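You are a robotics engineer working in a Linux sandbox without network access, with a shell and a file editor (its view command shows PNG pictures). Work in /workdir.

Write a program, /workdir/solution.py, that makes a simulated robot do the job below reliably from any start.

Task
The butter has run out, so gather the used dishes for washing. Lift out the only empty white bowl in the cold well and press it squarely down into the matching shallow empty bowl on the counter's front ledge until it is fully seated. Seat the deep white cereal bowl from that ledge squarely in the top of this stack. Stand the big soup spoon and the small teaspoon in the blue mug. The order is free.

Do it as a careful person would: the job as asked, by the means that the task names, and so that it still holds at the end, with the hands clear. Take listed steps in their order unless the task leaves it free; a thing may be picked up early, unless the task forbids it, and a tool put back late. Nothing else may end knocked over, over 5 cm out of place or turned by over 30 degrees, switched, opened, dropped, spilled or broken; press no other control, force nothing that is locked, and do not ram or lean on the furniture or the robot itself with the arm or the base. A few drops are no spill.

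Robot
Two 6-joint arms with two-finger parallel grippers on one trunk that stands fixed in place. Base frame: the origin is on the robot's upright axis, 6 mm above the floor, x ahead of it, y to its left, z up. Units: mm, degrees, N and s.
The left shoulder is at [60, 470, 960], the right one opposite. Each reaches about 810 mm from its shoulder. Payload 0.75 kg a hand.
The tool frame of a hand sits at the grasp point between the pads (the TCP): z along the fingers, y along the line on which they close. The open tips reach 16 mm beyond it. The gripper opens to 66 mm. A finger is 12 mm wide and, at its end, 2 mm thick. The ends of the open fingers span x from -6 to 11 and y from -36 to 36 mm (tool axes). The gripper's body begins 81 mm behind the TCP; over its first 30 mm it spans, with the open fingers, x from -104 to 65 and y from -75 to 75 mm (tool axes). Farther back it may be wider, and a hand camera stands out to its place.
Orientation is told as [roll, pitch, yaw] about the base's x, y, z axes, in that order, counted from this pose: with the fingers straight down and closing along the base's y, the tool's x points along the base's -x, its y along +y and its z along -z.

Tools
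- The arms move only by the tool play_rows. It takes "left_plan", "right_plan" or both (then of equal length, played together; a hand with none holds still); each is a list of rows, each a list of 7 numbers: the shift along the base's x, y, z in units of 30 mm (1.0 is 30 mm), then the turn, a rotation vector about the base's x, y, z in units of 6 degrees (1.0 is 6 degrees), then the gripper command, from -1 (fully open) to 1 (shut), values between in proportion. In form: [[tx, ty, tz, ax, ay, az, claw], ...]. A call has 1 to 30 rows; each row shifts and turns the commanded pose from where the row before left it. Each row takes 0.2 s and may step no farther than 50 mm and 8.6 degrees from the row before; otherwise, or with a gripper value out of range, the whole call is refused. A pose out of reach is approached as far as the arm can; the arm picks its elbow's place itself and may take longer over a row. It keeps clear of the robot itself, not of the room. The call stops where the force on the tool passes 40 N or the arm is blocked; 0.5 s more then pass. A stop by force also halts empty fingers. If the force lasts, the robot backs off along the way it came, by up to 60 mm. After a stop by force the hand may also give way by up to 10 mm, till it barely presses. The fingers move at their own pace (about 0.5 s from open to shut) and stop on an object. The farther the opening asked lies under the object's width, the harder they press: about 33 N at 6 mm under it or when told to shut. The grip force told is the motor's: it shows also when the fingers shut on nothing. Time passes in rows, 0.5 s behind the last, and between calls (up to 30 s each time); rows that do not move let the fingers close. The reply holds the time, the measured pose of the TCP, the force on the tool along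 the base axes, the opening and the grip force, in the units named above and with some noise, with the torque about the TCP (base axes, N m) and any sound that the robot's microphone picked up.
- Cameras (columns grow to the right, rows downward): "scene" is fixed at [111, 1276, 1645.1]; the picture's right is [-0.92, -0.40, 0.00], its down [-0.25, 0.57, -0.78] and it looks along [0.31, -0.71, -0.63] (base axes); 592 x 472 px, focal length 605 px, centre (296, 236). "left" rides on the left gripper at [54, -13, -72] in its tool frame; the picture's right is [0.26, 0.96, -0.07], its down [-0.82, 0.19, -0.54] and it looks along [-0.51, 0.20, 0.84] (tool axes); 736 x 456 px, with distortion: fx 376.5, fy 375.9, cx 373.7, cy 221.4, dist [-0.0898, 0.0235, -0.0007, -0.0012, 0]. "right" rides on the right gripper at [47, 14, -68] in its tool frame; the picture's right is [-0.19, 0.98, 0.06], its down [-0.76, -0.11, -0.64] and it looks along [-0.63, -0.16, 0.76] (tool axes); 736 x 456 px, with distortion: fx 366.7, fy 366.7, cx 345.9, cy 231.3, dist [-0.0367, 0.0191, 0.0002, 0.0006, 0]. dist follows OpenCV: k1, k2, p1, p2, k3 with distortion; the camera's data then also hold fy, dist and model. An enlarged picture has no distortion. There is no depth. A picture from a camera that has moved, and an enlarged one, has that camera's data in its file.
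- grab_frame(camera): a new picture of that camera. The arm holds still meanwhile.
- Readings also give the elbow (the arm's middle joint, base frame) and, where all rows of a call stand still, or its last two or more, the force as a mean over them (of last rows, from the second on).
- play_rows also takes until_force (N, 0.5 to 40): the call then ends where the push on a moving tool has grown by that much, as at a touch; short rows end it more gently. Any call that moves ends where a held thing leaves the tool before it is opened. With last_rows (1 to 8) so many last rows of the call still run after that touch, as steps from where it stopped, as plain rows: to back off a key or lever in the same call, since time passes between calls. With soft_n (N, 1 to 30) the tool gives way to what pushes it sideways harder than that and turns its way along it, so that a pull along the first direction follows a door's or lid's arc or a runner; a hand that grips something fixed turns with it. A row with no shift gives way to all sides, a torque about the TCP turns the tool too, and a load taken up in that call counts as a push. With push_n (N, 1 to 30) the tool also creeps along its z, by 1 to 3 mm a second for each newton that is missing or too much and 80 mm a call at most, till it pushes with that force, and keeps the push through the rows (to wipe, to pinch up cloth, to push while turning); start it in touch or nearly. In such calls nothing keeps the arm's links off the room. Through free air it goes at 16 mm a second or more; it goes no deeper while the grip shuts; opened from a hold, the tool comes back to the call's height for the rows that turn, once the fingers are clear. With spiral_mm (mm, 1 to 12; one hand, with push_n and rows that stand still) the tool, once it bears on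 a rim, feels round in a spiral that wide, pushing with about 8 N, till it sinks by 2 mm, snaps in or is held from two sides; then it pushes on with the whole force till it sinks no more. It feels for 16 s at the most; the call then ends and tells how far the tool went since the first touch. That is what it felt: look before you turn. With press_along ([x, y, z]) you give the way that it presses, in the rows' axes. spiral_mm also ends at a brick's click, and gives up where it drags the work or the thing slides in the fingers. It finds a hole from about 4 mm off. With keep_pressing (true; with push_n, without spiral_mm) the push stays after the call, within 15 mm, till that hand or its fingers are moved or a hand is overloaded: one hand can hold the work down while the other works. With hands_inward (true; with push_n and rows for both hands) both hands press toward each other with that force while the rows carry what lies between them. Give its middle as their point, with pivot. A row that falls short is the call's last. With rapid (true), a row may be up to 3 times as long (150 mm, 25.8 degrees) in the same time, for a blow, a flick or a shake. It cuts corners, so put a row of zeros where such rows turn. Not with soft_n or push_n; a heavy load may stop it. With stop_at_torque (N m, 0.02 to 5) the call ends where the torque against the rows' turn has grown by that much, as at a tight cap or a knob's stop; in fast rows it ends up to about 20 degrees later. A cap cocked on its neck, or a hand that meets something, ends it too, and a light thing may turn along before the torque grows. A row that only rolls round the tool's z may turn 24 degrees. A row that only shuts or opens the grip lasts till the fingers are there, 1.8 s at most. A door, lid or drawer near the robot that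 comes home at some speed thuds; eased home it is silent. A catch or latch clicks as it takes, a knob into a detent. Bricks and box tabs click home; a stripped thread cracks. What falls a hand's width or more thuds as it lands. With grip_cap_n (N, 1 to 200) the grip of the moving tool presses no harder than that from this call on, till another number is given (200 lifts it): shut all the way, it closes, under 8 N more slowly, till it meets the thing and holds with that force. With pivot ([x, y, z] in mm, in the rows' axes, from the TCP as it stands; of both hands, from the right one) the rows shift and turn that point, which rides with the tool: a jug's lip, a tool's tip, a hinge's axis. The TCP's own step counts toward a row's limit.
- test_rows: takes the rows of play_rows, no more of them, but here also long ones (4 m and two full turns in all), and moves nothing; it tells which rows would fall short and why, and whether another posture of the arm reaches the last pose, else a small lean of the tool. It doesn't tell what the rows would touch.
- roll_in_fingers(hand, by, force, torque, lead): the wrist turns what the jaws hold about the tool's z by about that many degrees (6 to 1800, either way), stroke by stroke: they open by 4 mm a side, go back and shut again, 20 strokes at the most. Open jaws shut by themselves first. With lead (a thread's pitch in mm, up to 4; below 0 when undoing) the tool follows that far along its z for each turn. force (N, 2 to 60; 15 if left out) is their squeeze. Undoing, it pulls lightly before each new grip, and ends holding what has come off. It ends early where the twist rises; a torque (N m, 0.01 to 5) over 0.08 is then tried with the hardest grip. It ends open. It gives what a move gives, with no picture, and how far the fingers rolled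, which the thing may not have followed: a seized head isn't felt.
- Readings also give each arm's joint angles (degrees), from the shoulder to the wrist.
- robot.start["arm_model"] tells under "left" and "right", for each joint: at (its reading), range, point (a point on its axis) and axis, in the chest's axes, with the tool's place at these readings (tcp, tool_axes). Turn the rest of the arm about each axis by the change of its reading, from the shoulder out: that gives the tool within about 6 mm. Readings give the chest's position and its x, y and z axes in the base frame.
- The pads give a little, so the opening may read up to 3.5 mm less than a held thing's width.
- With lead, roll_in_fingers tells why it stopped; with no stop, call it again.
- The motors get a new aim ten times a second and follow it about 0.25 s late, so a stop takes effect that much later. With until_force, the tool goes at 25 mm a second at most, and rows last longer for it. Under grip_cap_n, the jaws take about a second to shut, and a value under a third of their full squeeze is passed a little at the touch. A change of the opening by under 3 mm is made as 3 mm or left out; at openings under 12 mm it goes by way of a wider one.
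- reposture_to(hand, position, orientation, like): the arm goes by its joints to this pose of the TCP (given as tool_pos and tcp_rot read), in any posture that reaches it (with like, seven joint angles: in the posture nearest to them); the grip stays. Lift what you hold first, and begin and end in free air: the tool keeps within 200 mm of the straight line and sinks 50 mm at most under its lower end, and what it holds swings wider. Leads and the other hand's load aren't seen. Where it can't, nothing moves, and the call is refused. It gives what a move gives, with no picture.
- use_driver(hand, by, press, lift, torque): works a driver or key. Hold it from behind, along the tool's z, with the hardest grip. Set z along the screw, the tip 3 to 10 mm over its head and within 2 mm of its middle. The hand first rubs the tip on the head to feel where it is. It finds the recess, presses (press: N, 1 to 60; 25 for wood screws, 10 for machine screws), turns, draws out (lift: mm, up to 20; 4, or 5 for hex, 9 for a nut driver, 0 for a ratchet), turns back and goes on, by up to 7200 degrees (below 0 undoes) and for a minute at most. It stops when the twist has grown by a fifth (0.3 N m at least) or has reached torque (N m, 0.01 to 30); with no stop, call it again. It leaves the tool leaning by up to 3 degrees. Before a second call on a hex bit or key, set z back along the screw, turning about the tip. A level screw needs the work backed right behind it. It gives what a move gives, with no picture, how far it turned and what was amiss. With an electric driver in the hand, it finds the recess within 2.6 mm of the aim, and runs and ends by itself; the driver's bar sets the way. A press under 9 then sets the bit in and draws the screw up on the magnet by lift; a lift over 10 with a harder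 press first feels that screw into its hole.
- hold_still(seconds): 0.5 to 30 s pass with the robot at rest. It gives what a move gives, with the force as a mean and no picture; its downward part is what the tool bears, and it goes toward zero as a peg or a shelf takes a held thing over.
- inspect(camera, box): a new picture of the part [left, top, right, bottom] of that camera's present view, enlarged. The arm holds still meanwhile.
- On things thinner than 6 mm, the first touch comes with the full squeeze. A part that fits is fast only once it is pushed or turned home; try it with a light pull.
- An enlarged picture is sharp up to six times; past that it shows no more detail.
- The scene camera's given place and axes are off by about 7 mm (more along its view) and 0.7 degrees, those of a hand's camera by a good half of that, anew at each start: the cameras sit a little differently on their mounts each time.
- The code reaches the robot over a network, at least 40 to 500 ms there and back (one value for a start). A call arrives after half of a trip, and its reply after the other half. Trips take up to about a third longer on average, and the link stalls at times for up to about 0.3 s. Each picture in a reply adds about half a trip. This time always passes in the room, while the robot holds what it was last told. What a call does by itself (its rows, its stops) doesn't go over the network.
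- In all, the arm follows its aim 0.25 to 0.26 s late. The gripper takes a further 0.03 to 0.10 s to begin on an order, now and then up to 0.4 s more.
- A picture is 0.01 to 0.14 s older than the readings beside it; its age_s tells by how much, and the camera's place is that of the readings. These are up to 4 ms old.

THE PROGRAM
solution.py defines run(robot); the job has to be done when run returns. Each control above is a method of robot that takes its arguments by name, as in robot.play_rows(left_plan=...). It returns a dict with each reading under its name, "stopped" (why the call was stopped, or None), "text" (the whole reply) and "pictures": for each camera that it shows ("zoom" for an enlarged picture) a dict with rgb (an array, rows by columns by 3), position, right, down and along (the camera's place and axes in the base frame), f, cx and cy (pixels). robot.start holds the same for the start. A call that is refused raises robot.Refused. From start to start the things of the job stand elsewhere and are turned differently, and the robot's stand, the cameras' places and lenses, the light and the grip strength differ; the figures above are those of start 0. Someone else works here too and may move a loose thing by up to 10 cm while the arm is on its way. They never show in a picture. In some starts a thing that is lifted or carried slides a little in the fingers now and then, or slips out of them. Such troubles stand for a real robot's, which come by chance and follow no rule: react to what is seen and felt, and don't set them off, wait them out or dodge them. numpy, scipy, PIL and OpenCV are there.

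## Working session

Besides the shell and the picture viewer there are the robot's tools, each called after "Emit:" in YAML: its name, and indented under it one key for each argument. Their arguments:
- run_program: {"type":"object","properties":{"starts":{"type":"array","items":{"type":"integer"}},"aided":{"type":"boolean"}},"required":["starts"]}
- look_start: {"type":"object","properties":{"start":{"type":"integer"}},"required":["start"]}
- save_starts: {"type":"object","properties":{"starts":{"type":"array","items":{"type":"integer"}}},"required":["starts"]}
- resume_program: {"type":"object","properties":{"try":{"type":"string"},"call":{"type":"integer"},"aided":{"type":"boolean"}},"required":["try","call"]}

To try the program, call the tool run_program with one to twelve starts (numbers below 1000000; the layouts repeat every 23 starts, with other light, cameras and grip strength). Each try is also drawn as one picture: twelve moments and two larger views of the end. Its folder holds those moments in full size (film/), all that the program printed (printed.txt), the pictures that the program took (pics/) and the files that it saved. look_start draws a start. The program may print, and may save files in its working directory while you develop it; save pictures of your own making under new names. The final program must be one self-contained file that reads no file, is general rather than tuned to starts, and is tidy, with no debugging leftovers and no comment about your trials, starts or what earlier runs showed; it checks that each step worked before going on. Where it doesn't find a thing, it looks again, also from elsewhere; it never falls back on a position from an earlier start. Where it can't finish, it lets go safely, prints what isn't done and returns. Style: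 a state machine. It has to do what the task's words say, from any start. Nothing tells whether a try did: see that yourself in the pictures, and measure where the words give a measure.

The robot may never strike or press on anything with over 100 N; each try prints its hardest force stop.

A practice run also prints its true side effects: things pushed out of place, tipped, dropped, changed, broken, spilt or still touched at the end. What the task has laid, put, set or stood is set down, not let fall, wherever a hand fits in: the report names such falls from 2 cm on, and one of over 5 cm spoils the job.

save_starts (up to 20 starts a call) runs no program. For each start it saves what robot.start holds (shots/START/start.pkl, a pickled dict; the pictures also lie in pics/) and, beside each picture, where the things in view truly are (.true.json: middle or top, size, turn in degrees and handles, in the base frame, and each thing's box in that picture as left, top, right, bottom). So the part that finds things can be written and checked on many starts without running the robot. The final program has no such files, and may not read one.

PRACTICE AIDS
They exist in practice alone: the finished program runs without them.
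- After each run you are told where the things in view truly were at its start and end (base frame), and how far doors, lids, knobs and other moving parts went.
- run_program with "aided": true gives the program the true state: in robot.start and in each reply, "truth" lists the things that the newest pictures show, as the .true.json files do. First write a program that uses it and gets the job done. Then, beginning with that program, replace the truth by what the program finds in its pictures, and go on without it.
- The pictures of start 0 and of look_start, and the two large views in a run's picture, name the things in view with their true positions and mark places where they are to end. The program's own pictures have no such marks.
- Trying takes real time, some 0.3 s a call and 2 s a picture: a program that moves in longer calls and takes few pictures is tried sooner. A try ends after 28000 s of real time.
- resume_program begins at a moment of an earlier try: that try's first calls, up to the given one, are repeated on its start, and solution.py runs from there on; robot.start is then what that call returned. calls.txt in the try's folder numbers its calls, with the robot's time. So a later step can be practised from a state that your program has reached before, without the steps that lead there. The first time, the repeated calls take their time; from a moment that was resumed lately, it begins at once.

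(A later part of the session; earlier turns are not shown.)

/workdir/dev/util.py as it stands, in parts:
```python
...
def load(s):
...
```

```bash
cd /workdir && cat src/c_vessels.py src/d_spoons.py
```

```text
# ------------------------------------------------------------------ bowls and mug in pictures

AROUND = heading(np.arange(0, 360, 3.0))


class Vessel:
    """The shape of something round. Its place is the middle of its rim."""

    def __init__(self, radius, height, lip, wall=()):
        self.radius, self.height = radius, height
        bend = np.radians(np.linspace(-60, 170, 24))
        rings = [np.column_stack([radius - lip + lip * np.cos(bend), lip * np.sin(bend) - lip])]
        if wall:
            levels = np.linspace(-height, -2 * lip, len(wall) + 1)
            z = np.linspace(levels[0], levels[-1], 25)
            rings.append(np.column_stack([PchipInterpolator(levels, [*wall, radius - 0.6 * lip])(z), z]))
        self.profile = np.vstack(rings)

    def outline(self, pose, eye):
        """Points of the outline as seen from `eye`, and their outward normals."""
        eye = pose.local(eye)
        r, z = self.profile.T
        slope = np.arctan2(r - (AROUND @ eye)[:, None], eye[2] - z)
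        ring, slope = slope.argmax(1), slope.max(1)[:, None]
        points = AROUND * r[ring, None] + UP * z[ring, None]
        return pose.apply(points), (AROUND * np.cos(slope) + UP * np.sin(slope)) @ pose.R.T


SHALLOW = Vessel(75.8, 49.5, 2.8, (31, 48.2, 58.5, 66.3))
DEEP = Vessel(75.0, 68.5, 1.0, (34, 49.9, 63.8, 71.5))
MUG = Vessel(39.0, 95.0, 0.5)

# A vessel as one picture shows it. `support` is the share of the seen outline that has an edge on it,
# `seen` the share in view; the misfit of a small change d (shift, tilt) is `gain @ d - rest`.
Fit = namedtuple("Fit", "pose support seen gain rest")


def edge_offsets(picture, points, normals, reach, pixel):
    """For each outline point: how far out the clearest edge lies, its strength, and if it is seen."""
    step = max(pixel / 2, reach / 24)
    offsets = np.arange(-int(reach / step) - 2, int(reach / step) + 3) * step
    lines = points[:, None] + normals[:, None] * offsets[:, None]
    along = unit(np.roll(points, 1, 0) - np.roll(points, -1, 0))[:, None]
    tone = np.mean([picture.sample(picture.tone, lines + along * s) for s in (-1.2, 0, 1.2)], 0)
    strength = norm(gaussian_filter1d(tone, 1.3, axis=1, order=1, mode="nearest"))
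    crest = (strength[:, 1:-1] >= strength[:, :-2]) & (strength[:, 1:-1] > strength[:, 2:])
    best = 1 + (crest * (strength * np.exp(-0.7 * (offsets / reach) ** 2))[:, 1:-1]).argmax(1)
    before, at, after = (strength[np.arange(len(points)), best + k] for k in (-1, 0, 1))
    between = np.clip(0.5 * (before - after) / np.minimum(before - 2 * at + after, -1e-6), -1, 1)
    return offsets[best] + between * step, at * pixel / step, picture.sees(lines).all(1)


def fit_vessel(picture, shape, rim, reach=7.0, tilt=2.0, rise=40.0):
    """Snaps a shape to the edges round `rim`; `tilt` and `rise` say how far off these may be."""
    pixel = picture.pixel_size(rim)
    prior = np.diag(np.array([60, 60, rise, tilt, tilt]) ** -2.0)
    state = np.zeros(5)
    noise = max(0.5 * pixel, 0.3)
    for share in (1, 0.7, 0.5, 0.3, 0.2, 0.2):
        width = max(reach * share, 2.2 * pixel, 1.5)
        pose = Pose(rim + state[:3], turn([*state[3:], 0]))
        points, normals = shape.outline(pose, picture.pose.p)
        offsets, strength, seen = edge_offsets(picture, points, normals, width, pixel)
        usable = seen & (strength > 0.08)
        if usable.sum() < 20:
            return None
        slopes = np.column_stack([normals, np.radians(np.cross(points - pose.p, normals)[:, :2])])
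        change = np.zeros(5)
        for scale in np.geomspace(width / 2, max(noise, width / 8), 6):
            weight = usable / (1 + ((offsets - slopes @ change) / scale) ** 2) ** 2 / (3 * noise) ** 2
            change = np.linalg.solve(slopes.T * weight @ slopes + prior,
                                     slopes.T * weight @ offsets - prior @ state)
        state += change
    misfit = offsets - slopes @ change
    basis, gain = np.linalg.qr(slopes * np.sqrt(weight)[:, None])
    support = (usable & (np.abs(misfit) < 1.5 * noise)).sum() / seen.sum()
    return Fit(Pose(rim + state[:3], turn([*state[3:], 0])), support, seen.mean(),
               gain, basis.T @ (misfit * np.sqrt(weight)))


def ring_candidates(picture, shape, centre, half, rise, count):
    """Likely rim middles within `half` of centre and `rise` of its height, with scores, best first."""
    step = max(shape.radius / 45, 0.8 * picture.pixel_size(centre))
    grid = plane_grid(centre, half + 1.2 * shape.radius, step)
    field = blur(edge_field(picture, grid, 0.08), 1.0)
    drop = picture.pose.p[2] - centre[2]
    if drop < 2 * rise + 20:
        return []
    rises = np.linspace(-rise, rise, 2 * int(rise / drop * shape.radius / step + 0.5) + 1)
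    rises -= rises.mean()
    scores = np.array([match_outline(field, AROUND * shape.radius * drop / (drop - r) / step, AROUND)
                       for r in rises])
    best = scores.max(0) * (np.abs(grid - centre).max(2) <= half)
    return [(best[cell], picture.onto(grid[cell], centre[2] + rises[scores[:, cell[0], cell[1]].argmax()]))
            for cell in peaks(best, int(0.5 * shape.radius / step), count)]


def rings(centre, radii):
    return centre + np.asarray(radii, float)[:, None, None] * AROUND


def seen_colours(picture, points):
    return picture.sample(picture.rgb, points)[picture.sees(points)]


def roughness(picture, shape, rim):
    """How patchy a bowl's inside is: small for an empty one."""
    points = rings(rim, np.linspace(0.1, 0.85, 12) * shape.radius)
    shade, seen = np.log(picture.sample(picture.rgb, points) + 8), picture.sees(points)
    pairs = seen & np.roll(seen, 4, 1)
    return np.abs(shade - np.roll(shade, 4, 1))[pairs].mean() if pairs.any() else 1.0


def bowls_in(picture, shapes, centre, half):
    """Bowls with rims at about the height of centre, as (score, fit, empty), best first."""
    found = []
    for score, rim in ring_candidates(picture, shapes[0], centre, half, 30, 8):
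        fits = [fit_vessel(picture, shape, rim) for shape in shapes if score > 0.25]
        fit = max(filter(None, fits), key=lambda f: f.support, default=None)
        if fit and fit.seen > 0.55 and abs(fit.pose.p[2] - centre[2]) < 60:
            empty = roughness(picture, shapes[0], fit.pose.p) < 0.11
            found.append((score / fit.seen * (1 + fit.support) / 2, fit, empty))
    return sorted(found, key=lambda entry: -entry[0])


def wall_blueness(picture, rim):
    facing = heading(bearing(picture.pose.p - rim) + np.arange(-60, 61, 10.0)) * MUG.radius
    colours = seen_colours(picture, rim + facing - UP * np.arange(20, 85, 10)[:, None, None])
    return np.median(blueness(colours)) if len(colours) else 0.0


def mug_in(picture, centre, half):
    """The fit of the mug-sized ring with the bluest wall under it, or None."""
    grid = plane_grid(centre - UP * MUG.height / 2, half, 6.0)
    blue = blur(np.maximum(blueness(picture.sample(blur(picture.rgb, 1.5), grid)), 0), 3)
    best, best_score = None, 0.03
    for cell in peaks(blue, 21, 4):
        for score, rim in ring_candidates(picture, MUG, grid[cell] + UP * MUG.height / 2, 70, 25, 2):
            fit = fit_vessel(picture, MUG, rim, 5.0)
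            if fit and fit.seen > 0.55 and fit.support > 0.55:
                score *= fit.support * (wall_blueness(picture, fit.pose.p) + 0.05)
                if score > best_score:
                    best, best_score = fit, score
    return best


# ------------------------------------------------------------------ spoons in pictures

class SpoonShape:
    """A spoon lying on the counter: x runs from its handle's end to its tip, z up from the counter."""

    def __init__(self, length, head, widths, heights, head_heights):
        self.length, self.head = length, head
        end, neck = -length / 2, length / 2 - 2 * head[0]
        shares = np.array([0, 0.15, 0.35, 0.6, 0.85, 1])
        self.width = PchipInterpolator(end + shares * (neck - end), widths)
        self.height = PchipInterpolator(end + shares * (neck - end), heights)
        x = np.linspace(end + widths[0] / 2, neck - 4, 36)
        edge = np.column_stack([x, self.width(x) / 2, self.height(x)])
        oval = heading(np.linspace(155, -155, 48)) * [*head, 0]
        oval[:, 2] = np.interp(oval[:, 0], [-head[0], head[0]], head_heights)
        butt = heading(np.linspace(-110, -250, 8)) * widths[0] / 2 + edge[0] * [1, 0, 1]
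        self.outline = np.vstack([edge, oval + [neck + head[0], 0, 0], edge[::-1] * [1, -1, 1], butt])
        self.normals = unit(np.cross(UP, np.roll(self.outline, -1, 0) - np.roll(self.outline, 1, 0)))
        self.parts = np.split(np.arange(120), [36, 84])
        self.tip = np.array([length / 2, 0, head_heights[1]])

    def handle_point(self, from_end):
        x = from_end - self.length / 2
        return np.array([x, 0, self.height(x)])


SOUP_SPOON = SpoonShape(177, (24, 23), (11, 11.7, 10, 7, 5.3, 7), (1.5, 1.6, 5, 11, 16, 13.5), (13, 13.7))
TEASPOON = SpoonShape(140, (23.5, 14), (9, 9, 8, 6, 4, 4), (1.5, 1.2, 3.5, 8.5, 12.8, 12), (9.5, 11))

SpoonFit = namedtuple("SpoonFit", "pose quality seen")


def spoon_candidates(picture, shape, centre, half, allowed, count):
    """Likely poses of a spoon lying at the height of centre, where `allowed` says it can be."""
    step, lift = 1.5, UP * 8
    grid = plane_grid(centre + lift, half + shape.length / 2, step)
    usable = allowed(grid) & picture.sees(grid) & (np.abs(grid - centre).max(2) <= half)
    if not usable.any():
        return []
    margin = int(shape.length / 2 / step)
    window = tuple(slice(max(k.min() - margin, 0), k.max() + margin) for k in np.nonzero(usable))
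    grid, usable = grid[window], usable[window]
    field = blur(edge_field(picture, grid, 0.08), 0.8)
    sight = picture.pose.p - grid[usable].mean(0)
    best, best_yaw = np.zeros(usable.shape, np.float32), np.zeros(usable.shape)
    for yaw in np.arange(0, 360, 3.0):
        R = turn([0, 0, yaw])
        points = shape.outline @ R.T - lift
        cells = (points - sight * points[:, 2:] / sight[2]) / step
        scores = [match_outline(field, cells[part], shape.normals[part] @ R.T) for part in shape.parts]
        score = (np.mean(scores, 0) + np.min(scores, 0)) / 2 * usable
        best_yaw[score > best] = yaw
        best = np.maximum(best, score)
    return [Pose(grid[cell] - lift, turn([0, 0, best_yaw[cell]])) for cell in peaks(best, 15, count)]


def fit_spoon(picture, shape, pose):
    """Slides and turns a spoon in its own plane onto the edges, and rates how well it fits."""
    pixel = picture.pixel_size(pose.p)
    for reach in (4, 3, 2, 1.5, 1.5):
        reach = max(reach, 1.5 * pixel)
        offsets, strength, seen = edge_offsets(picture, pose.apply(shape.outline),
                                               shape.normals @ pose.R.T, reach, pixel)
        slopes = np.column_stack([shape.normals[:, :2],
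                                  np.radians(np.cross(shape.outline, shape.normals)[:, 2])])
        change = np.zeros(3)
        for scale in np.geomspace(reach, reach / 3, 4):
            weight = (seen & (strength > 0.05)) / (1 + ((offsets - slopes @ change) / scale) ** 2) ** 2
            change = np.linalg.solve(slopes.T * weight @ slopes + np.eye(3), slopes.T * weight @ offsets)
        pose = pose.times(Pose(np.array([*change[:2], 0]), turn([0, 0, change[2]])))
    points, normals = pose.apply(shape.outline), shape.normals @ pose.R.T
    along, tone, span = np.cross(normals, pose.R[:, 2]), blur(picture.tone, 0.7), max(pixel, 0.8)

    def energy(direction, at=0):
        middle = points + at * normals
        return ((picture.sample(tone, middle + direction * span)
                 - picture.sample(tone, middle - direction * span)) ** 2).mean(1)

    across, lengthwise = energy(normals), energy(along)
    edge = (across - lengthwise) / (across + lengthwise + energy(normals, 3 * span + 1.5) + 0.03)
    parts = [edge[part][seen[part]].sum() / max(seen[part].sum(), 0.6 * len(part)) for part in shape.parts]
    return SpoonFit(pose, (np.mean(parts) + min(parts)) / 2, seen.mean())


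def spoons_in(picture, shape, centre, half, allowed):
    fits = [fit_spoon(picture, shape, pose)
            for pose in spoon_candidates(picture, shape, centre, half, allowed, 5)]
    return sorted(fits, key=lambda fit: -fit.quality)
```

```bash
cd /workdir && cat src/e_world.py src/f_arm.py
```

```text
# ------------------------------------------------------------------ what is known of the room

COUNTER_GUESS = 900.0
WELL_GUESS = -135.0

Sighting = namedtuple("Sighting", "camera told joints pose place size fit whiten")


class Survey:
    """Places of the vessels and the errors of arms and cameras, fitted together to all sightings."""

    def __init__(self, kinematics):
        self.kinematics = kinematics
        self.value, self.prior, self.sightings = {}, {}, []
        self.add("counter", [COUNTER_GUESS], 25)
        self.add("scene", np.zeros(6), [7, 7, 12, 0.7, 0.7, 0.7])
        for side in SIDES:
            self.add(side, np.zeros(6), [2.5, 2.5, 3.5, 0.35, 0.35, 0.35])
            self.add((side, "joints"), np.zeros(6), 2.5)
            self.add((side, "shoulder"), np.zeros(3), 3)

    def add(self, key, guess, spread):
        self.value[key] = np.array(guess, float)
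        self.prior[key] = (self.value[key].copy(), np.broadcast_to(spread, len(guess)).astype(float))

    @property
    def counter(self):
        return self.value["counter"][0]

    def correction(self, side, joints):
        """What takes a pose as read at these joint angles to where it truly is."""
        arm = self.kinematics[side]
        true = arm.forward(joints + self.value[side, "joints"]).shifted(self.value[side, "shoulder"])
        return true.times(arm.forward(joints).inverse())

    def camera_pose(self, shot):
        error = self.value[shot.camera]
        pose = shot.told.times(Pose(error[:3], turn(error[3:])))
        return pose if shot.camera == "scene" else self.correction(shot.camera, shot.joints).times(pose)

    def note(self, picture, fit, place, size):
        depth_doubt = (fit.pose.p - picture.pose.p) * picture.pixel_size(fit.pose.p) / 150
        wobble = np.column_stack([fit.gain * [0.7, 0.7, 0.7, 1, 1], fit.gain[:, :3] @ depth_doubt])
        whiten = np.linalg.inv(np.linalg.cholesky(np.eye(5) + wobble @ wobble.T))
        self.sightings.append(Sighting(picture.camera, picture.told, picture.joints, picture.pose,
                                       place, size, fit, whiten))

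    def misfit(self, sighting):
        camera, then, fit = self.camera_pose(sighting), sighting.pose, sighting.fit
        rim = self.value[sighting.place] + UP * self.counter
        shift = then.apply(camera.local(rim) / (1 + self.value[sighting.size] / 100)) - fit.pose.p
        lean = np.degrees(then.R @ camera.R[2] - fit.pose.R[:, 2])
        return sighting.whiten @ (fit.gain @ [*shift, -lean[1], lean[0]] - fit.rest)

    def solve(self, rounds=3):
        ends = np.cumsum([len(v) for v in self.value.values()])
        slots = {key: np.arange(end - len(v), end) for (key, v), end in zip(self.value.items(), ends)}
        guess, spread = (np.concatenate(part) for part in zip(*self.prior.values()))
        for tolerance in np.geomspace(12, 4, rounds):
            normal = np.diag(spread ** -2)
            pull = normal @ (np.concatenate(list(self.value.values())) - guess)
            for sighting in self.sightings:
                keys = [key for key in ("counter", sighting.place, sighting.size, sighting.camera,
                                        (sighting.camera, "joints"), (sighting.camera, "shoulder"))
                        if key in self.value]
                misfit, slopes = self.misfit(sighting), []
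                for key in keys:
                    for k in range(len(self.value[key])):
                        self.value[key][k] += 1e-3
                        slopes.append((self.misfit(sighting) - misfit) * 1e3)
                        self.value[key][k] -= 1e-3
                slopes, at = np.array(slopes), np.concatenate([slots[key] for key in keys])
                weight = 1 / (1 + misfit @ misfit / tolerance ** 2)
                normal[np.ix_(at, at)] += weight * slopes @ slopes.T
                pull[at] += weight * slopes @ misfit
            change = np.linalg.solve(normal, pull)
            for key, at in slots.items():
                self.value[key] -= change[at]


class Dish:
    """A bowl or the mug. Each time it comes to stand somewhere, its place is estimated anew."""

    def __init__(self, survey, name, shape):
        self.survey, self.name, self.shape = survey, name, shape
        self.place = (name, 0)
        survey.add(name, [0], 1.0)

    def put(self, rim, height_spread):
        self.place = (self.name, self.place[1] + 1)
        self.survey.add(self.place, rim - UP * self.survey.counter, [100, 100, height_spread])

    @property
    def rim(self):
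        return self.survey.value[self.place] + UP * self.survey.counter

    def note(self, picture, fit):
        self.survey.note(picture, fit, self.place, self.name)


class Drum(namedtuple("Drum", "top radius")):
    """An upright cylinder from `top` downward."""

    def distance(self, points):
        out, above = norm(level(points - self.top)) - self.radius, points[:, 2] - self.top[2]
        return np.where((out > 0) & (above > 0), np.hypot(out, above), np.maximum(out, above))


class Rod(namedtuple("Rod", "start end radius")):
    def distance(self, points):
        span = self.end - self.start
        share = np.clip((points - self.start) @ span / (span @ span), 0, 1)
        return norm(points - self.start - share[:, None] * span) - self.radius


class Counter(namedtuple("Counter", "edge inward floor")):
    """The top with its well: a point on the well's near edge, the way across it, the food's height."""

    LEDGE_DEPTH = 290
    WELL_SIDE = 300

    @property
    def along(self):
        return np.cross(UP, self.inward)

    def beyond_edge(self, points):
        return (points - self.edge) @ self.inward

    def distance(self, points):
        inside = np.minimum(self.beyond_edge(points),
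                            self.WELL_SIDE - np.abs((points - self.edge) @ self.along))
        above = points[:, 2] - self.edge[2]
        top = np.where(inside > 0, np.hypot(inside, np.maximum(above, 0)), np.maximum(above, inside))
        return np.minimum(top, points[:, 2] - self.floor)


# ------------------------------------------------------------------ one arm

FULL_GAP = 66.0
TIP = 16.0


class Setback(Exception):
    """A step did not work out; the state machine looks again."""


def balls(xs, ys, zs, radius):
    return [[*point, radius] for point in itertools.product(xs, ys, zs)]


# The gripper without its fingers, as balls (x, y, z, radius): rail, its plate, bracket and wrist.
GRIPPER = np.array(balls([-7, 7], np.linspace(-64, 64, 7), [-94], 15) + balls([-23, 23], [-25, 25], [-103], 12)
                   + balls([-88], [-10, 10], [-116], 19) + balls([-62], [0], [-124], 25)
                   + balls([0], [0], [-125], 33) + balls([0], [0], [-160], 45) + balls([0], [0], [-200], 38))


class Arm:
    """Moves one arm between true poses. `obstacles(side)` gives what is in its way, by name."""

    def __init__(self, robot, side, survey, obstacles):
        self.robot, self.side, self.survey, self.obstacles = robot, side, survey, obstacles
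        self.kinematics = survey.kinematics[side]
        self.opening = FULL_GAP
        self.load = np.zeros((0, 4))
        self.read(robot.start)
        self.lens = Picture(robot.start["pictures"][side], side, self.told, self.told_joints, FULL_GAP)
        self.mount = self.told.inverse().times(self.lens.told)
        self.gripper = np.vstack([GRIPPER, [*self.mount.apply([0, 0, -9]), 15]])

    def read(self, reply):
        turned = Rotation.from_euler("xyz", reply[f"{self.side}_tcp_rot"], degrees=True).as_matrix()
        self.told = Pose(np.array(reply[f"{self.side}_tool_pos"], float), turned @ FINGERS_DOWN)
        self.told_joints = self.kinematics.joints(reply[f"{self.side}_joint angles"])
        self.force = np.array(reply[f"{self.side}_force"], float)
        self.gap = reply[f"{self.side}_finger_gap"]

    @property
    def pose(self):
        return self.survey.correction(self.side, self.told_joints).times(self.told)

    def joints_at(self, pose):
        """The joint readings at which the tool truly has this pose."""
        errors = self.survey.value
        return self.kinematics.inverse(pose.shifted(-errors[self.side, "shoulder"])) - errors[self.side, "joints"]

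    def pose_at(self, joints):
        return self.survey.correction(self.side, joints).times(self.kinematics.forward(joints))

    def slack(self, *poses):
        return min(self.kinematics.slack(self.joints_at(pose)) for pose in poses)

    def bearing_to(self, point):
        return bearing(point - self.kinematics.shoulder)

    def distance_to(self, point):
        return norm(level(point - self.kinematics.shoulder))

    def links(self, pose):
        return self.kinematics.chain(self.kinematics.inverse(pose))[1:]

    def clearance(self, poses, obstacles, gap=None, load=None, touching=()):
        """Least distance to the obstacles, for each pose. Fingers and load may meet those in `touching`."""
        fingers = finger_sections(self.gap if gap is None else gap, 6).reshape(-1, 3)
        held = np.vstack([np.pad(fingers, ((0, 0), (0, 1))), self.load if load is None else load])
        hand = np.vstack([held, self.gripper])
        radii = np.concatenate([hand[:, 3], np.linspace(30, 26, 10)])
        points = np.vstack([np.vstack([pose.apply(hand[:, :3]), np.linspace(*self.links(pose), 10)])
                            for pose in poses])
        least = np.full(len(poses), np.inf)
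        for name, thing in obstacles.items():
            gaps = thing.distance(points).reshape(len(poses), -1) - radii
            least = np.minimum(least, gaps[:, len(held) if name in touching else 0:].min(1))
        return least

    def play(self, poses, rest=0, **options):
        """Plays rows through these poses, then `rest` still rows. Returns why it stopped, or None."""
        claw = 1 - 2 * self.opening / FULL_GAP
        rows, before = [], self.told
        for pose in poses:
            pose = self.survey.correction(self.side, self.joints_at(pose)).inverse().times(pose)
            shift, spin = pose.p - before.p, turn_vector(pose.R @ before.R.T)
            count = int(max(norm(shift) / 45, norm(spin) / 8)) + 1
            rows += [[*(shift / count / 30), *(spin / count / 6), claw]] * count
            before = pose
        rows = np.array(rows + [[0, 0, 0, 0, 0, 0, claw]] * rest, float).tolist()
        for first in range(0, len(rows), 30):
            reply = self.robot.play_rows(**{f"{self.side}_plan": rows[first:first + 30]}, **options)
            self.read(reply)
            if reply["stopped"]:
                return reply["stopped"]
        return None

    def grip(self, opening, **options):
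        self.opening = opening
        self.play([], rest=3, **options)

    def line(self, goal, step=15.0, **options):
        start = self.pose
        count = int(max(norm(goal.p - start.p), 4 * norm(turn_vector(goal.R @ start.R.T))) / step) + 1
        return self.play([start.towards(goal, (k + 1) / count) for k in range(count)], **options)

    def settle(self, goal, within=1.5, step=15.0):
        """Goes straight to a pose and corrects for the soft joints until it is there."""
        for _ in range(6):
            self.line(goal, step)
            if norm(goal.p - self.pose.p) < within and norm(turn_vector(goal.R @ self.pose.R.T)) < within:
                return
        if norm(goal.p - self.pose.p) > within + 8:
            raise Setback(f"the {self.side} hand is held up")

    def route(self, goal, margin):
        """Poses on the lowest way to goal that keeps `margin` from things, or None."""
        start, obstacles = self.pose, self.obstacles(self.side)
        first, last = self.joints_at(start), self.joints_at(goal)
        count = int(max(np.abs(last - first).max() / 6, norm(goal.p - start.p) / 22)) + 2
        shares = np.linspace(0, 1, count)
        swing = [self.pose_at(first + share * (last - first)) for share in shares]
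        straight = [Pose(start.p + share * (goal.p - start.p), pose.R) for share, pose in zip(shares, swing)]
        at_ends = self.clearance([start, goal], obstacles)
        for lift, way in itertools.product((0, 20, 45, 75, 110, 160, 220), (straight, swing)):
            ramp = np.arange(0, lift, 20)
            poses = ([self.raised(start, by) for by in ramp] + [self.raised(pose, lift) for pose in way]
                     + [self.raised(goal, by) for by in ramp[::-1]])
            joints = np.array([self.joints_at(pose) for pose in poses])
            steps = np.arange(len(poses))
            wanted = np.minimum(margin, np.minimum(at_ends[0] + 3 * steps, at_ends[1] + 3 * steps[::-1]) - 4)
            if (self.slack(*poses) > min(self.slack(start, goal), 3) - 2
                    and np.abs(np.diff(joints, axis=0)).max() < 25
                    and (self.clearance(poses, obstacles) >= wanted).all()):
                return poses[1:]
        return None

    def raised(self, pose, by):
        """A pose that much higher: straight up if the arm can, else swung up about the shoulder."""
        higher = pose.shifted(UP * by)
        if by == 0 or self.slack(higher) > 3:
            return higher
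        joints = self.joints_at(pose)
        joints[1] -= np.degrees(by / self.distance_to(pose.p))
        return self.pose_at(joints)

    def travel(self, goal, margin=30.0):
        for _ in range(3):
            poses = self.route(goal, margin) or self.route(goal, margin / 2)
            if not poses:
                raise Setback(f"no clear way for the {self.side} arm")
            if not self.play(poses, rest=1):
                return
        raise Setback(f"the {self.side} arm is stopped on its way")


def rim_grasp(shape, rim, azimuth, slant, pitch, flip, depth):
    """The tool's pose to pinch a bowl's wall, `slant` from upright, the tips `depth` past the rim."""
    out = heading(azimuth)
    sine, cosine = np.sin(np.radians(slant)), np.cos(np.radians(slant))
    closing = flip * (out * cosine - UP * sine)
    fingers = turn(closing * pitch) @ (-UP * cosine - out * sine)
    lip = rim + out * (shape.radius - 3)
    return Pose(lip + fingers * (depth - TIP), np.column_stack([np.cross(closing, fingers), closing, fingers]))
```

```bash
cd /workdir && cat dev/lib.py dev/util.py dev/fake.py dev/mont.py dev/t7.py; cat solution.py | tail -80
```

```text
import glob
src=''.join(open(f).read() for f in sorted(glob.glob('/workdir/src/[a-y]_*.py')))
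open('/workdir/dev/_sol.py','w').write(src)
from _sol import *
from util import *
from mont import mont
np.set_printoptions(precision=2,suppress=True,linewidth=200)
def rim_of(T,n):
    t=T[n]; f=np.array([*t['centre'][:2],t['foot_top_z'][1]])
    if n=='mug': f[:2]-=18.4*np.array([np.cos(np.radians(t['yaw'])),np.sin(np.radians(t['yaw']))])
    return f
def draw(im,pic,P,col=(0,255,0)):
    for u in pic.project(P).reshape(-1,2):
        x,y=np.rint(np.clip(u,-9,9999)).astype(int)
        if 0<=x<im.shape[1] and 0<=y<im.shape[0]: im[y,x]=col
def bright(pic,g=.6): return (255*(pic.rgb/255)**g).astype(np.uint8)
import json,pickle,os
import numpy as np
def load(s):
    st=pickle.load(open(f'/workdir/shots/{s}/start.pkl','rb'))
    T={}
    for c in ['scene','left','right']:
        for t in json.load(open(f'/workdir/shots/{s}/pics/000_{c}.true.json'))['things']:
            if 'centre' in t:
                if t['name']=='mug' and 'mug' in T:
                    T.setdefault('mugs',[T['mug']]).append(t)
                T.setdefault(t['name'],t)
    if 'mugs' in T:
        T['mug']=min(T.pop('mugs'),key=lambda m:np.linalg.norm(np.array(m['centre'])-T['spare bowl']['centre']))
    return st,T
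def starts(): return sorted(int(x) for x in os.listdir('/workdir/shots'))
from lib import *
import json
def counter_dir(s):
    for k in (s,s+23,s-23):
        if k in starts():
            st,T=load(k)
            for t in T.values():
                if 'switch' in t['name']: return np.cross(unit(t['axis']),UP)
                if 'thermostat' in t['name']: return unit(t['axis'])
                if 'drawer' in t['name']: return -unit(t['axis'])
    return heading(load(s)[1]['butter bowl']['yaw']+90)
class FakeRobot:
    def __init__(s,st): s.start=st
import sys
from PIL import Image, ImageDraw
import numpy as np
def mont(files,out,cols=3,w=None,gamma=1.0):
    ims=[Image.open(f).convert('RGB') if isinstance(f,str) else Image.fromarray(f) for f in files]
    w=w or ims[0].width
    ims=[i.resize((w,int(i.height*w/i.width)),Image.LANCZOS) for i in ims]
    h=max(i.height for i in ims)
    M=Image.new('RGB',(w*min(cols,len(ims)),h*((len(ims)+cols-1)//cols)))
    for k,i in enumerate(ims):
        if gamma!=1: i=Image.fromarray((255*(np.array(i)/255.)**gamma).astype(np.uint8))
        if isinstance(files[k],str): ImageDraw.Draw(i).text((3,3),files[k].split('/')[-1],fill=(0,255,0))
        M.paste(i,((k%cols)*w,(k//cols)*h))
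    M.save(out)
if __name__=='__main__':
    mont(sys.argv[5:],sys.argv[1],int(sys.argv[2]),int(sys.argv[3]),float(sys.argv[4]))
from fake import *
for s in range(23):
    st,T=load(s); K={k:Kinematics(st,k) for k in SIDES}; S=Survey(K); u=counter_dir(s); zc=T['mug']['foot_top_z'][0]; b=rim_of(T,'butter bowl'); v=np.cross(UP,u)
    O={'counter':Counter(level(b)-88*u+UP*zc,u,b[2]-10),'cc':Drum(b-155*v+UP*35,76)}
    for n in ['spare bowl','cereal bowl']: O[n]=Drum(rim_of(T,n),75)
    O['mug']=Drum(rim_of(T,'mug'),45)
    a=Arm(FakeRobot(st),'left' if b[1]>0 else 'right',S,None); out=f'{s:2d} {a.side[0]} {a.distance_to(b):.0f}'
    for slant in (35,25,15,5):
        best=(-99,)
        for az,pitch,flip in itertools.product(range(-130,131,10),range(-50,51,5),(-1,1)):
            g=rim_grasp(SHALLOW,b,bearing(u)+az,slant,pitch,flip,24)
            if a.slack(g)<3: continue
            c=a.clearance([g],O,gap=30,touching=['counter'])[0]
            if c>best[0]: best=(round(c),az,pitch,flip)
        out+=f' | {slant}: {best}'
    print(out)
        q1=90-el-a-s.bend; q2=90+b-el-q1
        M=(rz(q0)@ry(b-el)).T@R@FLANGE.T
        k=-1 if flip else 1
        q4=k*np.degrees(np.arccos(np.clip(M[0,0],-1,1)))
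        q3=np.degrees(np.arctan2(k*M[1,0],-k*M[2,0])); q5=np.degrees(np.arctan2(k*M[0,1],k*M[0,2]))
        return np.array([q0,q1,q2,q3,q4,q5])
    def margin(s,q): return -99 if q is None else min((q-s.range[:,0]).min(),(s.range[:,1]-q).min())
class Cam:
    def __init__(s,p):
        s.rgb=p['rgb']; s.C=np.array(p['position'],float)
        u,_,vt=np.linalg.svd(np.column_stack([p['right'],p['down'],p['along']])); s.R=u@vt
        s.f=np.array([p['f'],p.get('fy',p['f'])]); s.c=np.array([p['cx'],p['cy']])-0.5
        s.dist=np.array(p.get('dist',np.zeros(5)),float)
    def proj(s,P):
        X=(np.asarray(P,float)-s.C)@s.R
        z=np.maximum(X[...,2],1e-3); x=X[...,0]/z; y=X[...,1]/z
        k1,k2,p1,p2,k3=s.dist; r2=np.minimum(x*x+y*y,3)
        g=1+r2*(k1+r2*(k2+r2*k3))
        return np.stack([x*g+2*p1*x*y+p2*(r2+2*x*x),y*g+p1*(r2+2*y*y)+2*p2*x*y],-1)*s.f+s.c
    def ray(s,uv):
        K=np.array([[s.f[0],0,s.c[0]],[0,s.f[1],s.c[1]],[0,0,1]])
        n=cv2.undistortPoints(np.array(uv,float).reshape(-1,1,2),K,s.dist).reshape(-1,2)
        return unit(np.column_stack([n,np.ones(len(n))]))@s.R.T
    def hit(s,uv,z):
        d=s.ray(uv); return s.C+d*((z-s.C[2])/d[:,2:])
    def sample(s,P,img=None):
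        uv=s.proj(P).astype(np.float32)
        return cv2.remap(s.rgb if img is None else img,uv[...,0],uv[...,1],cv2.INTER_LINEAR)
def jmove(robot,h,k,last,q1,g=-1):
    q0=k.joints(last[h+'_joint angles'])
    n=int(np.ceil(np.abs(q1-q0).max()/3))+1
    Ps=[k.fk(q0+(q1-q0)*t)[:2] for t in np.linspace(0,1,n+1)]
    rows=[[float(x) for x in [*((b[0]-a[0])/30),*(turn_of(b[1]@a[1].T)/6),g]] for a,b in zip(Ps,Ps[1:])]+[[0,0,0,0,0,0,g]]*2
    while rows:
        r=robot.play_rows(**{h+'_plan':rows[:30]}); rows=rows[30:]
        if r['stopped']: print(r['stopped'])
    r.pop('truth',None)
    return r
def safe(k,q0,q1,zc):
    for t in np.linspace(0.1,1,15):
        p,R,e,w=k.fk(q0+(q1-q0)*t)
        P=p+np.array([[0,0,16],[65,0,-70],[-120,0,-85],[0,80,-81],[0,-80,-81]])@R.T
        if P[:,2].min()<zc+125 or P[:,0].min()<170: return False
    return True
def run(robot):
    T={}
    for t in robot.start['truth']:
        if 'centre' in t: T.setdefault(t['name'],t)
    sp=np.array(T['spare bowl']['centre']); zc=T['spare bowl']['foot_top_z'][0]
    h='left' if sp[1]>0 else 'right'
    k=Kin(robot.start,h); rng=np.random.default_rng(int(zc)); last=robot.start
    out=[]
    for n,hh in [('soup spoon',110),('teaspoon',100),('mug',90),('spare bowl',100),('cereal bowl',100),('butter bowl',120)]:
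        r=zoom(robot,T[n]['centre'],hh,n); out.append((n,None,r['pictures']['zoom']))
    cnt=0
    while cnt<36:
        tgt=sp+rng.uniform(-1,1,3)*[40,110,0]
        yaw=rng.uniform(-130,130)
        R=turn([rng.uniform(-35,35),rng.uniform(-35,20),0])@rz(yaw)@FINGERS_DOWN
        d=R@unit([-.35,0,1]); p=tgt-d*rng.uniform(230,360)-R@[50,0,-70]
        q=k.ik(p,R)
        if k.margin(q)<6 or q[2]<20 or q[4]<20 or not safe(k,k.joints(last[h+'_joint angles']),q,zc): continue
        last=jmove(robot,h,k,last,q); cnt+=1
        print(cnt,np.array(last[h+'_tool_pos'])-p,k.joints(last[h+'_joint angles'])-q)
        out.append(('view',last,robot.grab_frame(camera=h)['pictures'][h]))
    if zc==909:
        C=robot.start['pictures']['scene']['position']
        for mode in range(3):
            for _ in range(100000):
                p=np.array([rng.uniform(400,650),rng.uniform(100,450),rng.uniform(1050,1200)])
                v=unit(p-C); z=unit(np.cross(v,rng.normal(size=3)))
                if mode==0: y=v*rng.choice([-1,1]); x=np.cross(y,z)
                else: x=v*(1 if mode==1 else -1); y=np.cross(z,x)
                R=np.column_stack([x,y,z]); p=p+z*90; q=k.ik(p,R)
                u,_z=proj(robot.start['pictures']['scene'],p-z*90)
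                if 130<u[0]<460 and 110<u[1]<360 and k.margin(q)>6 and q[2]>20 and q[4]>15 and safe(k,k.joints(last[h+'_joint angles']),q,zc): break
            else: print('none',mode); continue
            last=jmove(robot,h,k,last,q)
            out.append(('grip',last,zoom(robot,p-z*90,150)['pictures']['zoom']))
    pickle.dump((h,T,out),open('cal.pkl','wb'))
```

View /workdir/start0/pics/000_scene.png

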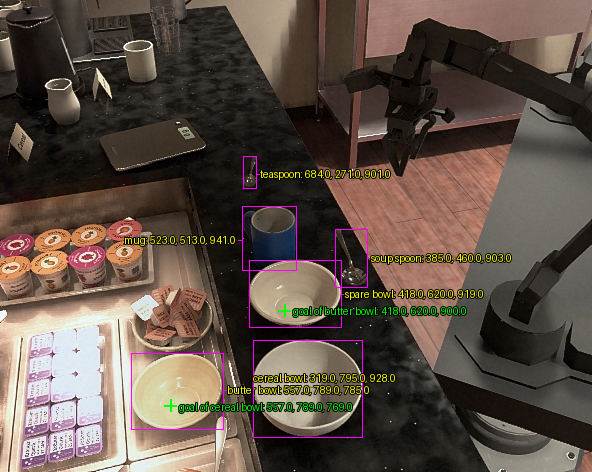

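```bash
cd /workdir && ls runs/004_start4 runs/004_start4/pics | head -70; ls view; cat dev/t4.py; cat dev/exp_base.py; python -c "
import json
for t in json.load(open('shots/4/pics/000_scene.true.json'))['things']: print(t)
"
```

```text
runs/004_start4:
cal.pkl
calls.txt
film
film.png
pics
printed.txt
solution.py

runs/004_start4/pics:
000_left.json
000_left.png
000_right.json
000_right.png
000_scene.json
000_scene.png
001_zoom.json
001_zoom.png
002_zoom.json
002_zoom.png
003_zoom.json
003_zoom.png
004_zoom.json
004_zoom.png
005_zoom.json
005_zoom.png
006_zoom.json
006_zoom.png
010_left.json
010_left.png
016_left.json
016_left.png
019_left.json
019_left.png
025_left.json
025_left.png
030_left.json
030_left.png
034_left.json
034_left.png
039_left.json
039_left.png
045_left.json
045_left.png
049_left.json
049_left.png
052_left.json
052_left.png
056_left.json
056_left.png
062_left.json
062_left.png
064_left.json
064_left.png
067_left.json
067_left.png
069_left.json
069_left.png
072_left.json
072_left.png
074_left.json
074_left.png
078_left.json
078_left.png
082_left.json
082_left.png
086_left.json
086_left.png
088_left.json
088_left.png
a.png
b.png
m_hand.png
m_scene0.png
m_scene1.png
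from lib import *
import time
def rp(r): return Rotation.from_euler('xyz',r,degrees=True).as_matrix()@FINGERS_DOWN
ALL={}
for s in [4,1,16]:
    st,_=load(s); h,T,out=pickle.load(open(f'../runs/004_start{s}/cal.pkl','rb'))
    K={k:Kinematics(st,k) for k in SIDES}; S=Survey(K); pic=Picture(st['pictures']['scene'],'scene')
    D={n:Dish(S,n,sh) for n,sh in [('spare bowl',SHALLOW),('cereal bowl',DEEP),('butter bowl',SHALLOW),('mug',MUG)]}
    pics=[]
    for n,d in D.items():
        r=rim_of(T,n); r[2]+=900-T['mug']['foot_top_z'][0]; d.put(r,10 if n[0]=='b' else 1.5)
        z=Picture([p for t,_,p in out if t==n][0],'scene'); f=fit_vessel(z,d.shape,ring_candidates(z,d.shape,r,40,25,1)[0][1]); d.note(z,f); print(n,f.support,f.pose.p-rim_of(T,n),turn_vector(f.pose.R))
    S.solve(); k=0
    for tag,r,p in out:
        if 'spoon' in tag: pics.append(Picture(p,'scene'))
        if tag!='view': continue
        t0=time.time()
        pic=Picture(p,h,Pose(np.array(r[h+'_tool_pos']),rp(r[h+'_tcp_rot'])),K[h].joints(r[h+'_joint angles']),66); pic.pose=S.camera_pose(pic); msg=''; pics.append(pic)
        for n,d in D.items():
            seen=pic.sees(rings(d.rim,[d.shape.radius])).mean()
            if seen<.45: continue
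            c=ring_candidates(pic,d.shape,d.rim,60 if k<2 else 25,25 if k<2 else 10,1)
            f=fit_vessel(pic,d.shape,c[0][1]) if c else None
            if f:
                ok=f.seen>.4 and f.support>.65
                msg+=f' | {n[:3]} {c[0][0]/seen:.2f} {f.support:.2f} {np.round(f.pose.p-d.rim,1)}'+('' if ok else ' X')
                if ok: d.note(pic,f)
        S.solve(); k+=1
        if k<=9 and s!=16: print(k,f'{time.time()-t0:.1f}',msg)
        if k in(2,5,36): print('   ==',k,S.value[h,'joints'],S.value[h],S.value[h,'shoulder'],round(S.counter-T['mug']['foot_top_z'][0],1))
    print({n:(d.rim-rim_of(T,n),S.value[n]) for n,d in D.items()})
    print(np.percentile([norm(S.misfit(x)) for x in S.sightings],[50,90,100]))
    for p in pics: p.pose=S.camera_pose(p)
    ALL[s]=(S,D,T,pics)
pickle.dump(ALL,open('cal_all.pkl','wb'))
import numpy as np, pickle, time, os
from scipy.spatial.transform import Rotation as Ro
np.set_printoptions(precision=1,suppress=True,linewidth=200)
R0=np.diag([-1.,1,-1])
def rpy(r): return Ro.from_euler('xyz',r,degrees=True).as_matrix()@R0
def to_rpy(R): return Ro.from_matrix(R@R0).as_euler('xyz',degrees=True)
LOG=[]
class A:
    def __init__(s,robot,h):
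        s.r=robot; s.h=h; s.last=robot.start
        s.p=np.array(robot.start[h+'_tool_pos']); s.R=rpy(robot.start[h+'_tcp_rot']); s.g=-1
    def show(s,tag,r):
        h=s.h; s.last=r
        print(tag,'t',r['time'],'cmd',s.p,'d',np.array(r[h+'_tool_pos'])-s.p,'drot',np.degrees(Ro.from_matrix(rpy(r[h+'_tcp_rot'])@s.R.T).as_rotvec()),'F',r[h+'_force'],'gap',r[h+'_finger_gap'],r[h+'_grasp_force'],'q',np.round(r[h+'_joint angles']),r['stopped'],list(r['pictures']))
        LOG.append((tag,s.p.copy(),s.R.copy(),r))
    def go(s,p=None,R=None,g=None,step=30,rest=0,tag='go',**kw):
        p=s.p if p is None else np.array(p,float); R=s.R if R is None else R
        if g is not None: s.g=g
        d=p-s.p; w=np.degrees(Ro.from_matrix(R@s.R.T).as_rotvec())
        n=int(max(1,np.ceil(np.linalg.norm(d)/step),np.ceil(np.linalg.norm(w)/7)))
        rows=[[*(d/n/30),*(w/n/6),s.g]]*n+[[0,0,0,0,0,0,s.g]]*rest
        rows=[[float(x) for x in r] for r in rows]
        while rows:
            r=s.r.play_rows(**{s.h+'_plan':rows[:30]},**kw); rows=rows[30:]
        s.p=p; s.R=R; s.show(tag,r); return r
    def pic(s,cam=None,tag='pic'):
        r=s.r.grab_frame(camera=cam or s.h); LOG.append((tag,s.p.copy(),s.R.copy(),r)); return r
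def proj(c,P):
    d=np.array(P,float)-c['position']; z=d@c['along']
    return np.array([c['cx']+c['f']*(d@c['right'])/z,c['cy']+c['f']*(d@c['down'])/z]),z
def zoom(robot,P,half,tag='zoom'):
    c=robot.start['pictures']['scene']; u,z=proj(c,P); h=half*c['f']/z
    b=[u[0]-h*1.25,u[1]-h,u[0]+h*1.25,u[1]+h]
    b=[int(np.clip(x,0,m)) for x,m in zip(b,[592,472,592,472])]
    try: r=robot.inspect(camera='scene',box=b)
    except robot.Refused as e: print('refused',e); return
    LOG.append((tag,None,None,r)); return r
def save(): pickle.dump(LOG,open('log.pkl','wb'))
{'name': 'butter bowl', 'centre': [715.0, 315.0, 800.0], 'size': [147.0, 145.0, 50.0], 'yaw': -91.0, 'tilt': 0, 'foot_top_z': [775.0, 825.0], 'box': [264, 362, 350, 444]}
{'name': 'spare bowl', 'top': [500.0, 294.0, 915.0], 'size': [59.0, 59.0], 'yaw': -97.0}
{'name': 'cereal bowl', 'centre': [518.0, 474.0, 943.0], 'size': [150.0, 148.0, 68.0], 'yaw': 100.0, 'tilt': 0, 'foot_top_z': [909.0, 977.0], 'box': [396, 260, 486, 335]}
{'name': 'butter bowl', 'top': [715.0, 315.0, 781.0], 'size': [59.0, 59.0], 'yaw': -91.0}
{'name': 'soup spoon', 'centre': [368.0, 107.0, 919.0], 'size': [177.0, 45.0, 18.0], 'yaw': 78.0, 'tilt': 0, 'foot_top_z': [909.0, 928.0], 'handles': [[363.0, 83.0, 918.0]], 'box': [249, 193, 317, 225]}
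{'name': 'teaspoon', 'centre': [543.0, -170.0, 917.0], 'size': [140.0, 29.0, 14.0], 'yaw': 108.0, 'tilt': 0, 'foot_top_z': [909.0, 924.0], 'handles': [[549.0, -188.0, 916.0]], 'box': [95, 218, 159, 227]}
{'name': 'spare bowl', 'centre': [500.0, 294.0, 934.0], 'size': [147.0, 145.0, 50.0], 'yaw': -97.0, 'tilt': 0, 'foot_top_z': [909.0, 959.0], 'box': [302, 233, 384, 295]}
{'name': 'mug', 'centre': [525.0, 80.0, 957.0], 'size': [116.0, 78.0, 95.0], 'yaw': 82.0, 'tilt': 0, 'foot_top_z': [909.0, 1004.0], 'handles': [[533.0, 133.0, 965.0]], 'box': [203, 201, 260, 263]}
{'name': 'fridge switch', 'centre': [318.0, 93.0, 802.0], 'moves': 'turns', 'axis': [0.07, 1.0, 0.0], 'pivot': [321.0, 93.0, 802.0], 'now': 10.0, 'shut_open': [-10.0, 10.0]}
{'name': 'cold well thermostat', 'centre': [343.0, 527.0, 800.0], 'handles': [[340.0, 528.0, 800.0]], 'moves': 'turns', 'axis': [1.0, -0.07, 0.0], 'pivot': [356.0, 527.0, 800.0], 'now': -25.0, 'shut_open': [-75.0, 75.0]}
```

```bash
cd /workdir && cat dev/t3.py && python dev/mont.py view/a.png 3 592 0.7 shots/{9,19,8,22,1,7}/pics/000_scene.png && python dev/mont.py view/b.png 3 600 0.8 runs/004_start4/pics/{010,016,019,025,030,034}_left.png
```

```text
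from lib import *
import time
rows={}
for s in starts():
    st,T=load(s); pic=Picture(st['pictures']['scene'],'scene'); t0=time.time()
    if s in(0,23,1,24): print(pic.pose.p,pic.focal)
    for kind,shape,z,names in [('ledge',SHALLOW,958,['spare bowl','cereal bowl']),('well',SHALLOW,815,['butter bowl']),('mug',MUG,995,['mug'])]:
        found=set()
        for rank,(sc,rim) in enumerate(ring_candidates(pic,shape,np.array([500,0,z],float),1000,30,12)):
            fits=[f for f in (fit_vessel(pic,sh,rim) for sh in ([SHALLOW,DEEP] if kind=='ledge' else [shape])) if f]
            if not fits: continue
            f=max(fits,key=lambda f:f.support); rim=f.pose.p
            lab='no'
            for n in names:
                if norm(pic.onto(rim,rim_of(T,n)[2])-rim_of(T,n))<40 and n not in found: lab=n; found.add(n)
            ins=rings(rim,np.linspace(.1,.85,12)*shape.radius); c=pic.sample(pic.rgb,ins); L=np.log(c+8)
            rough=np.abs(L-np.roll(L,4,1)).mean(); o=seen_colours(pic,rings(rim,[shape.radius+7]))
            con=np.median(c[-3:].mean(2))/(np.median(o.mean(1))+3) if len(o) else 0
            toward=heading(bearing(pic.pose.p-rim)+np.arange(-60,61,10.)); b=seen_colours(pic,rim+39*toward-UP*np.arange(20,85,10)[:,None,None])
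            rows.setdefault((kind,lab),[]).append([s,rank,sc,f.support,f.seen,rim[2]-T['mug']['foot_top_z'][0],rough,con,np.median(c),np.median(blueness(b)) if len(b) else 0])
        for n in names:
            if n not in found: print(s,'missed',n)
print(time.time()-t0)
print('s rank score support seen z rough contrast bright blue')
for k,v in sorted(rows.items()):
    v=np.array(v); print(k,len(v)); print(np.percentile(v,[0,5,50,95,100],axis=0)[:,1:])
pickle.dump(rows,open('rows.pkl','wb'))
```

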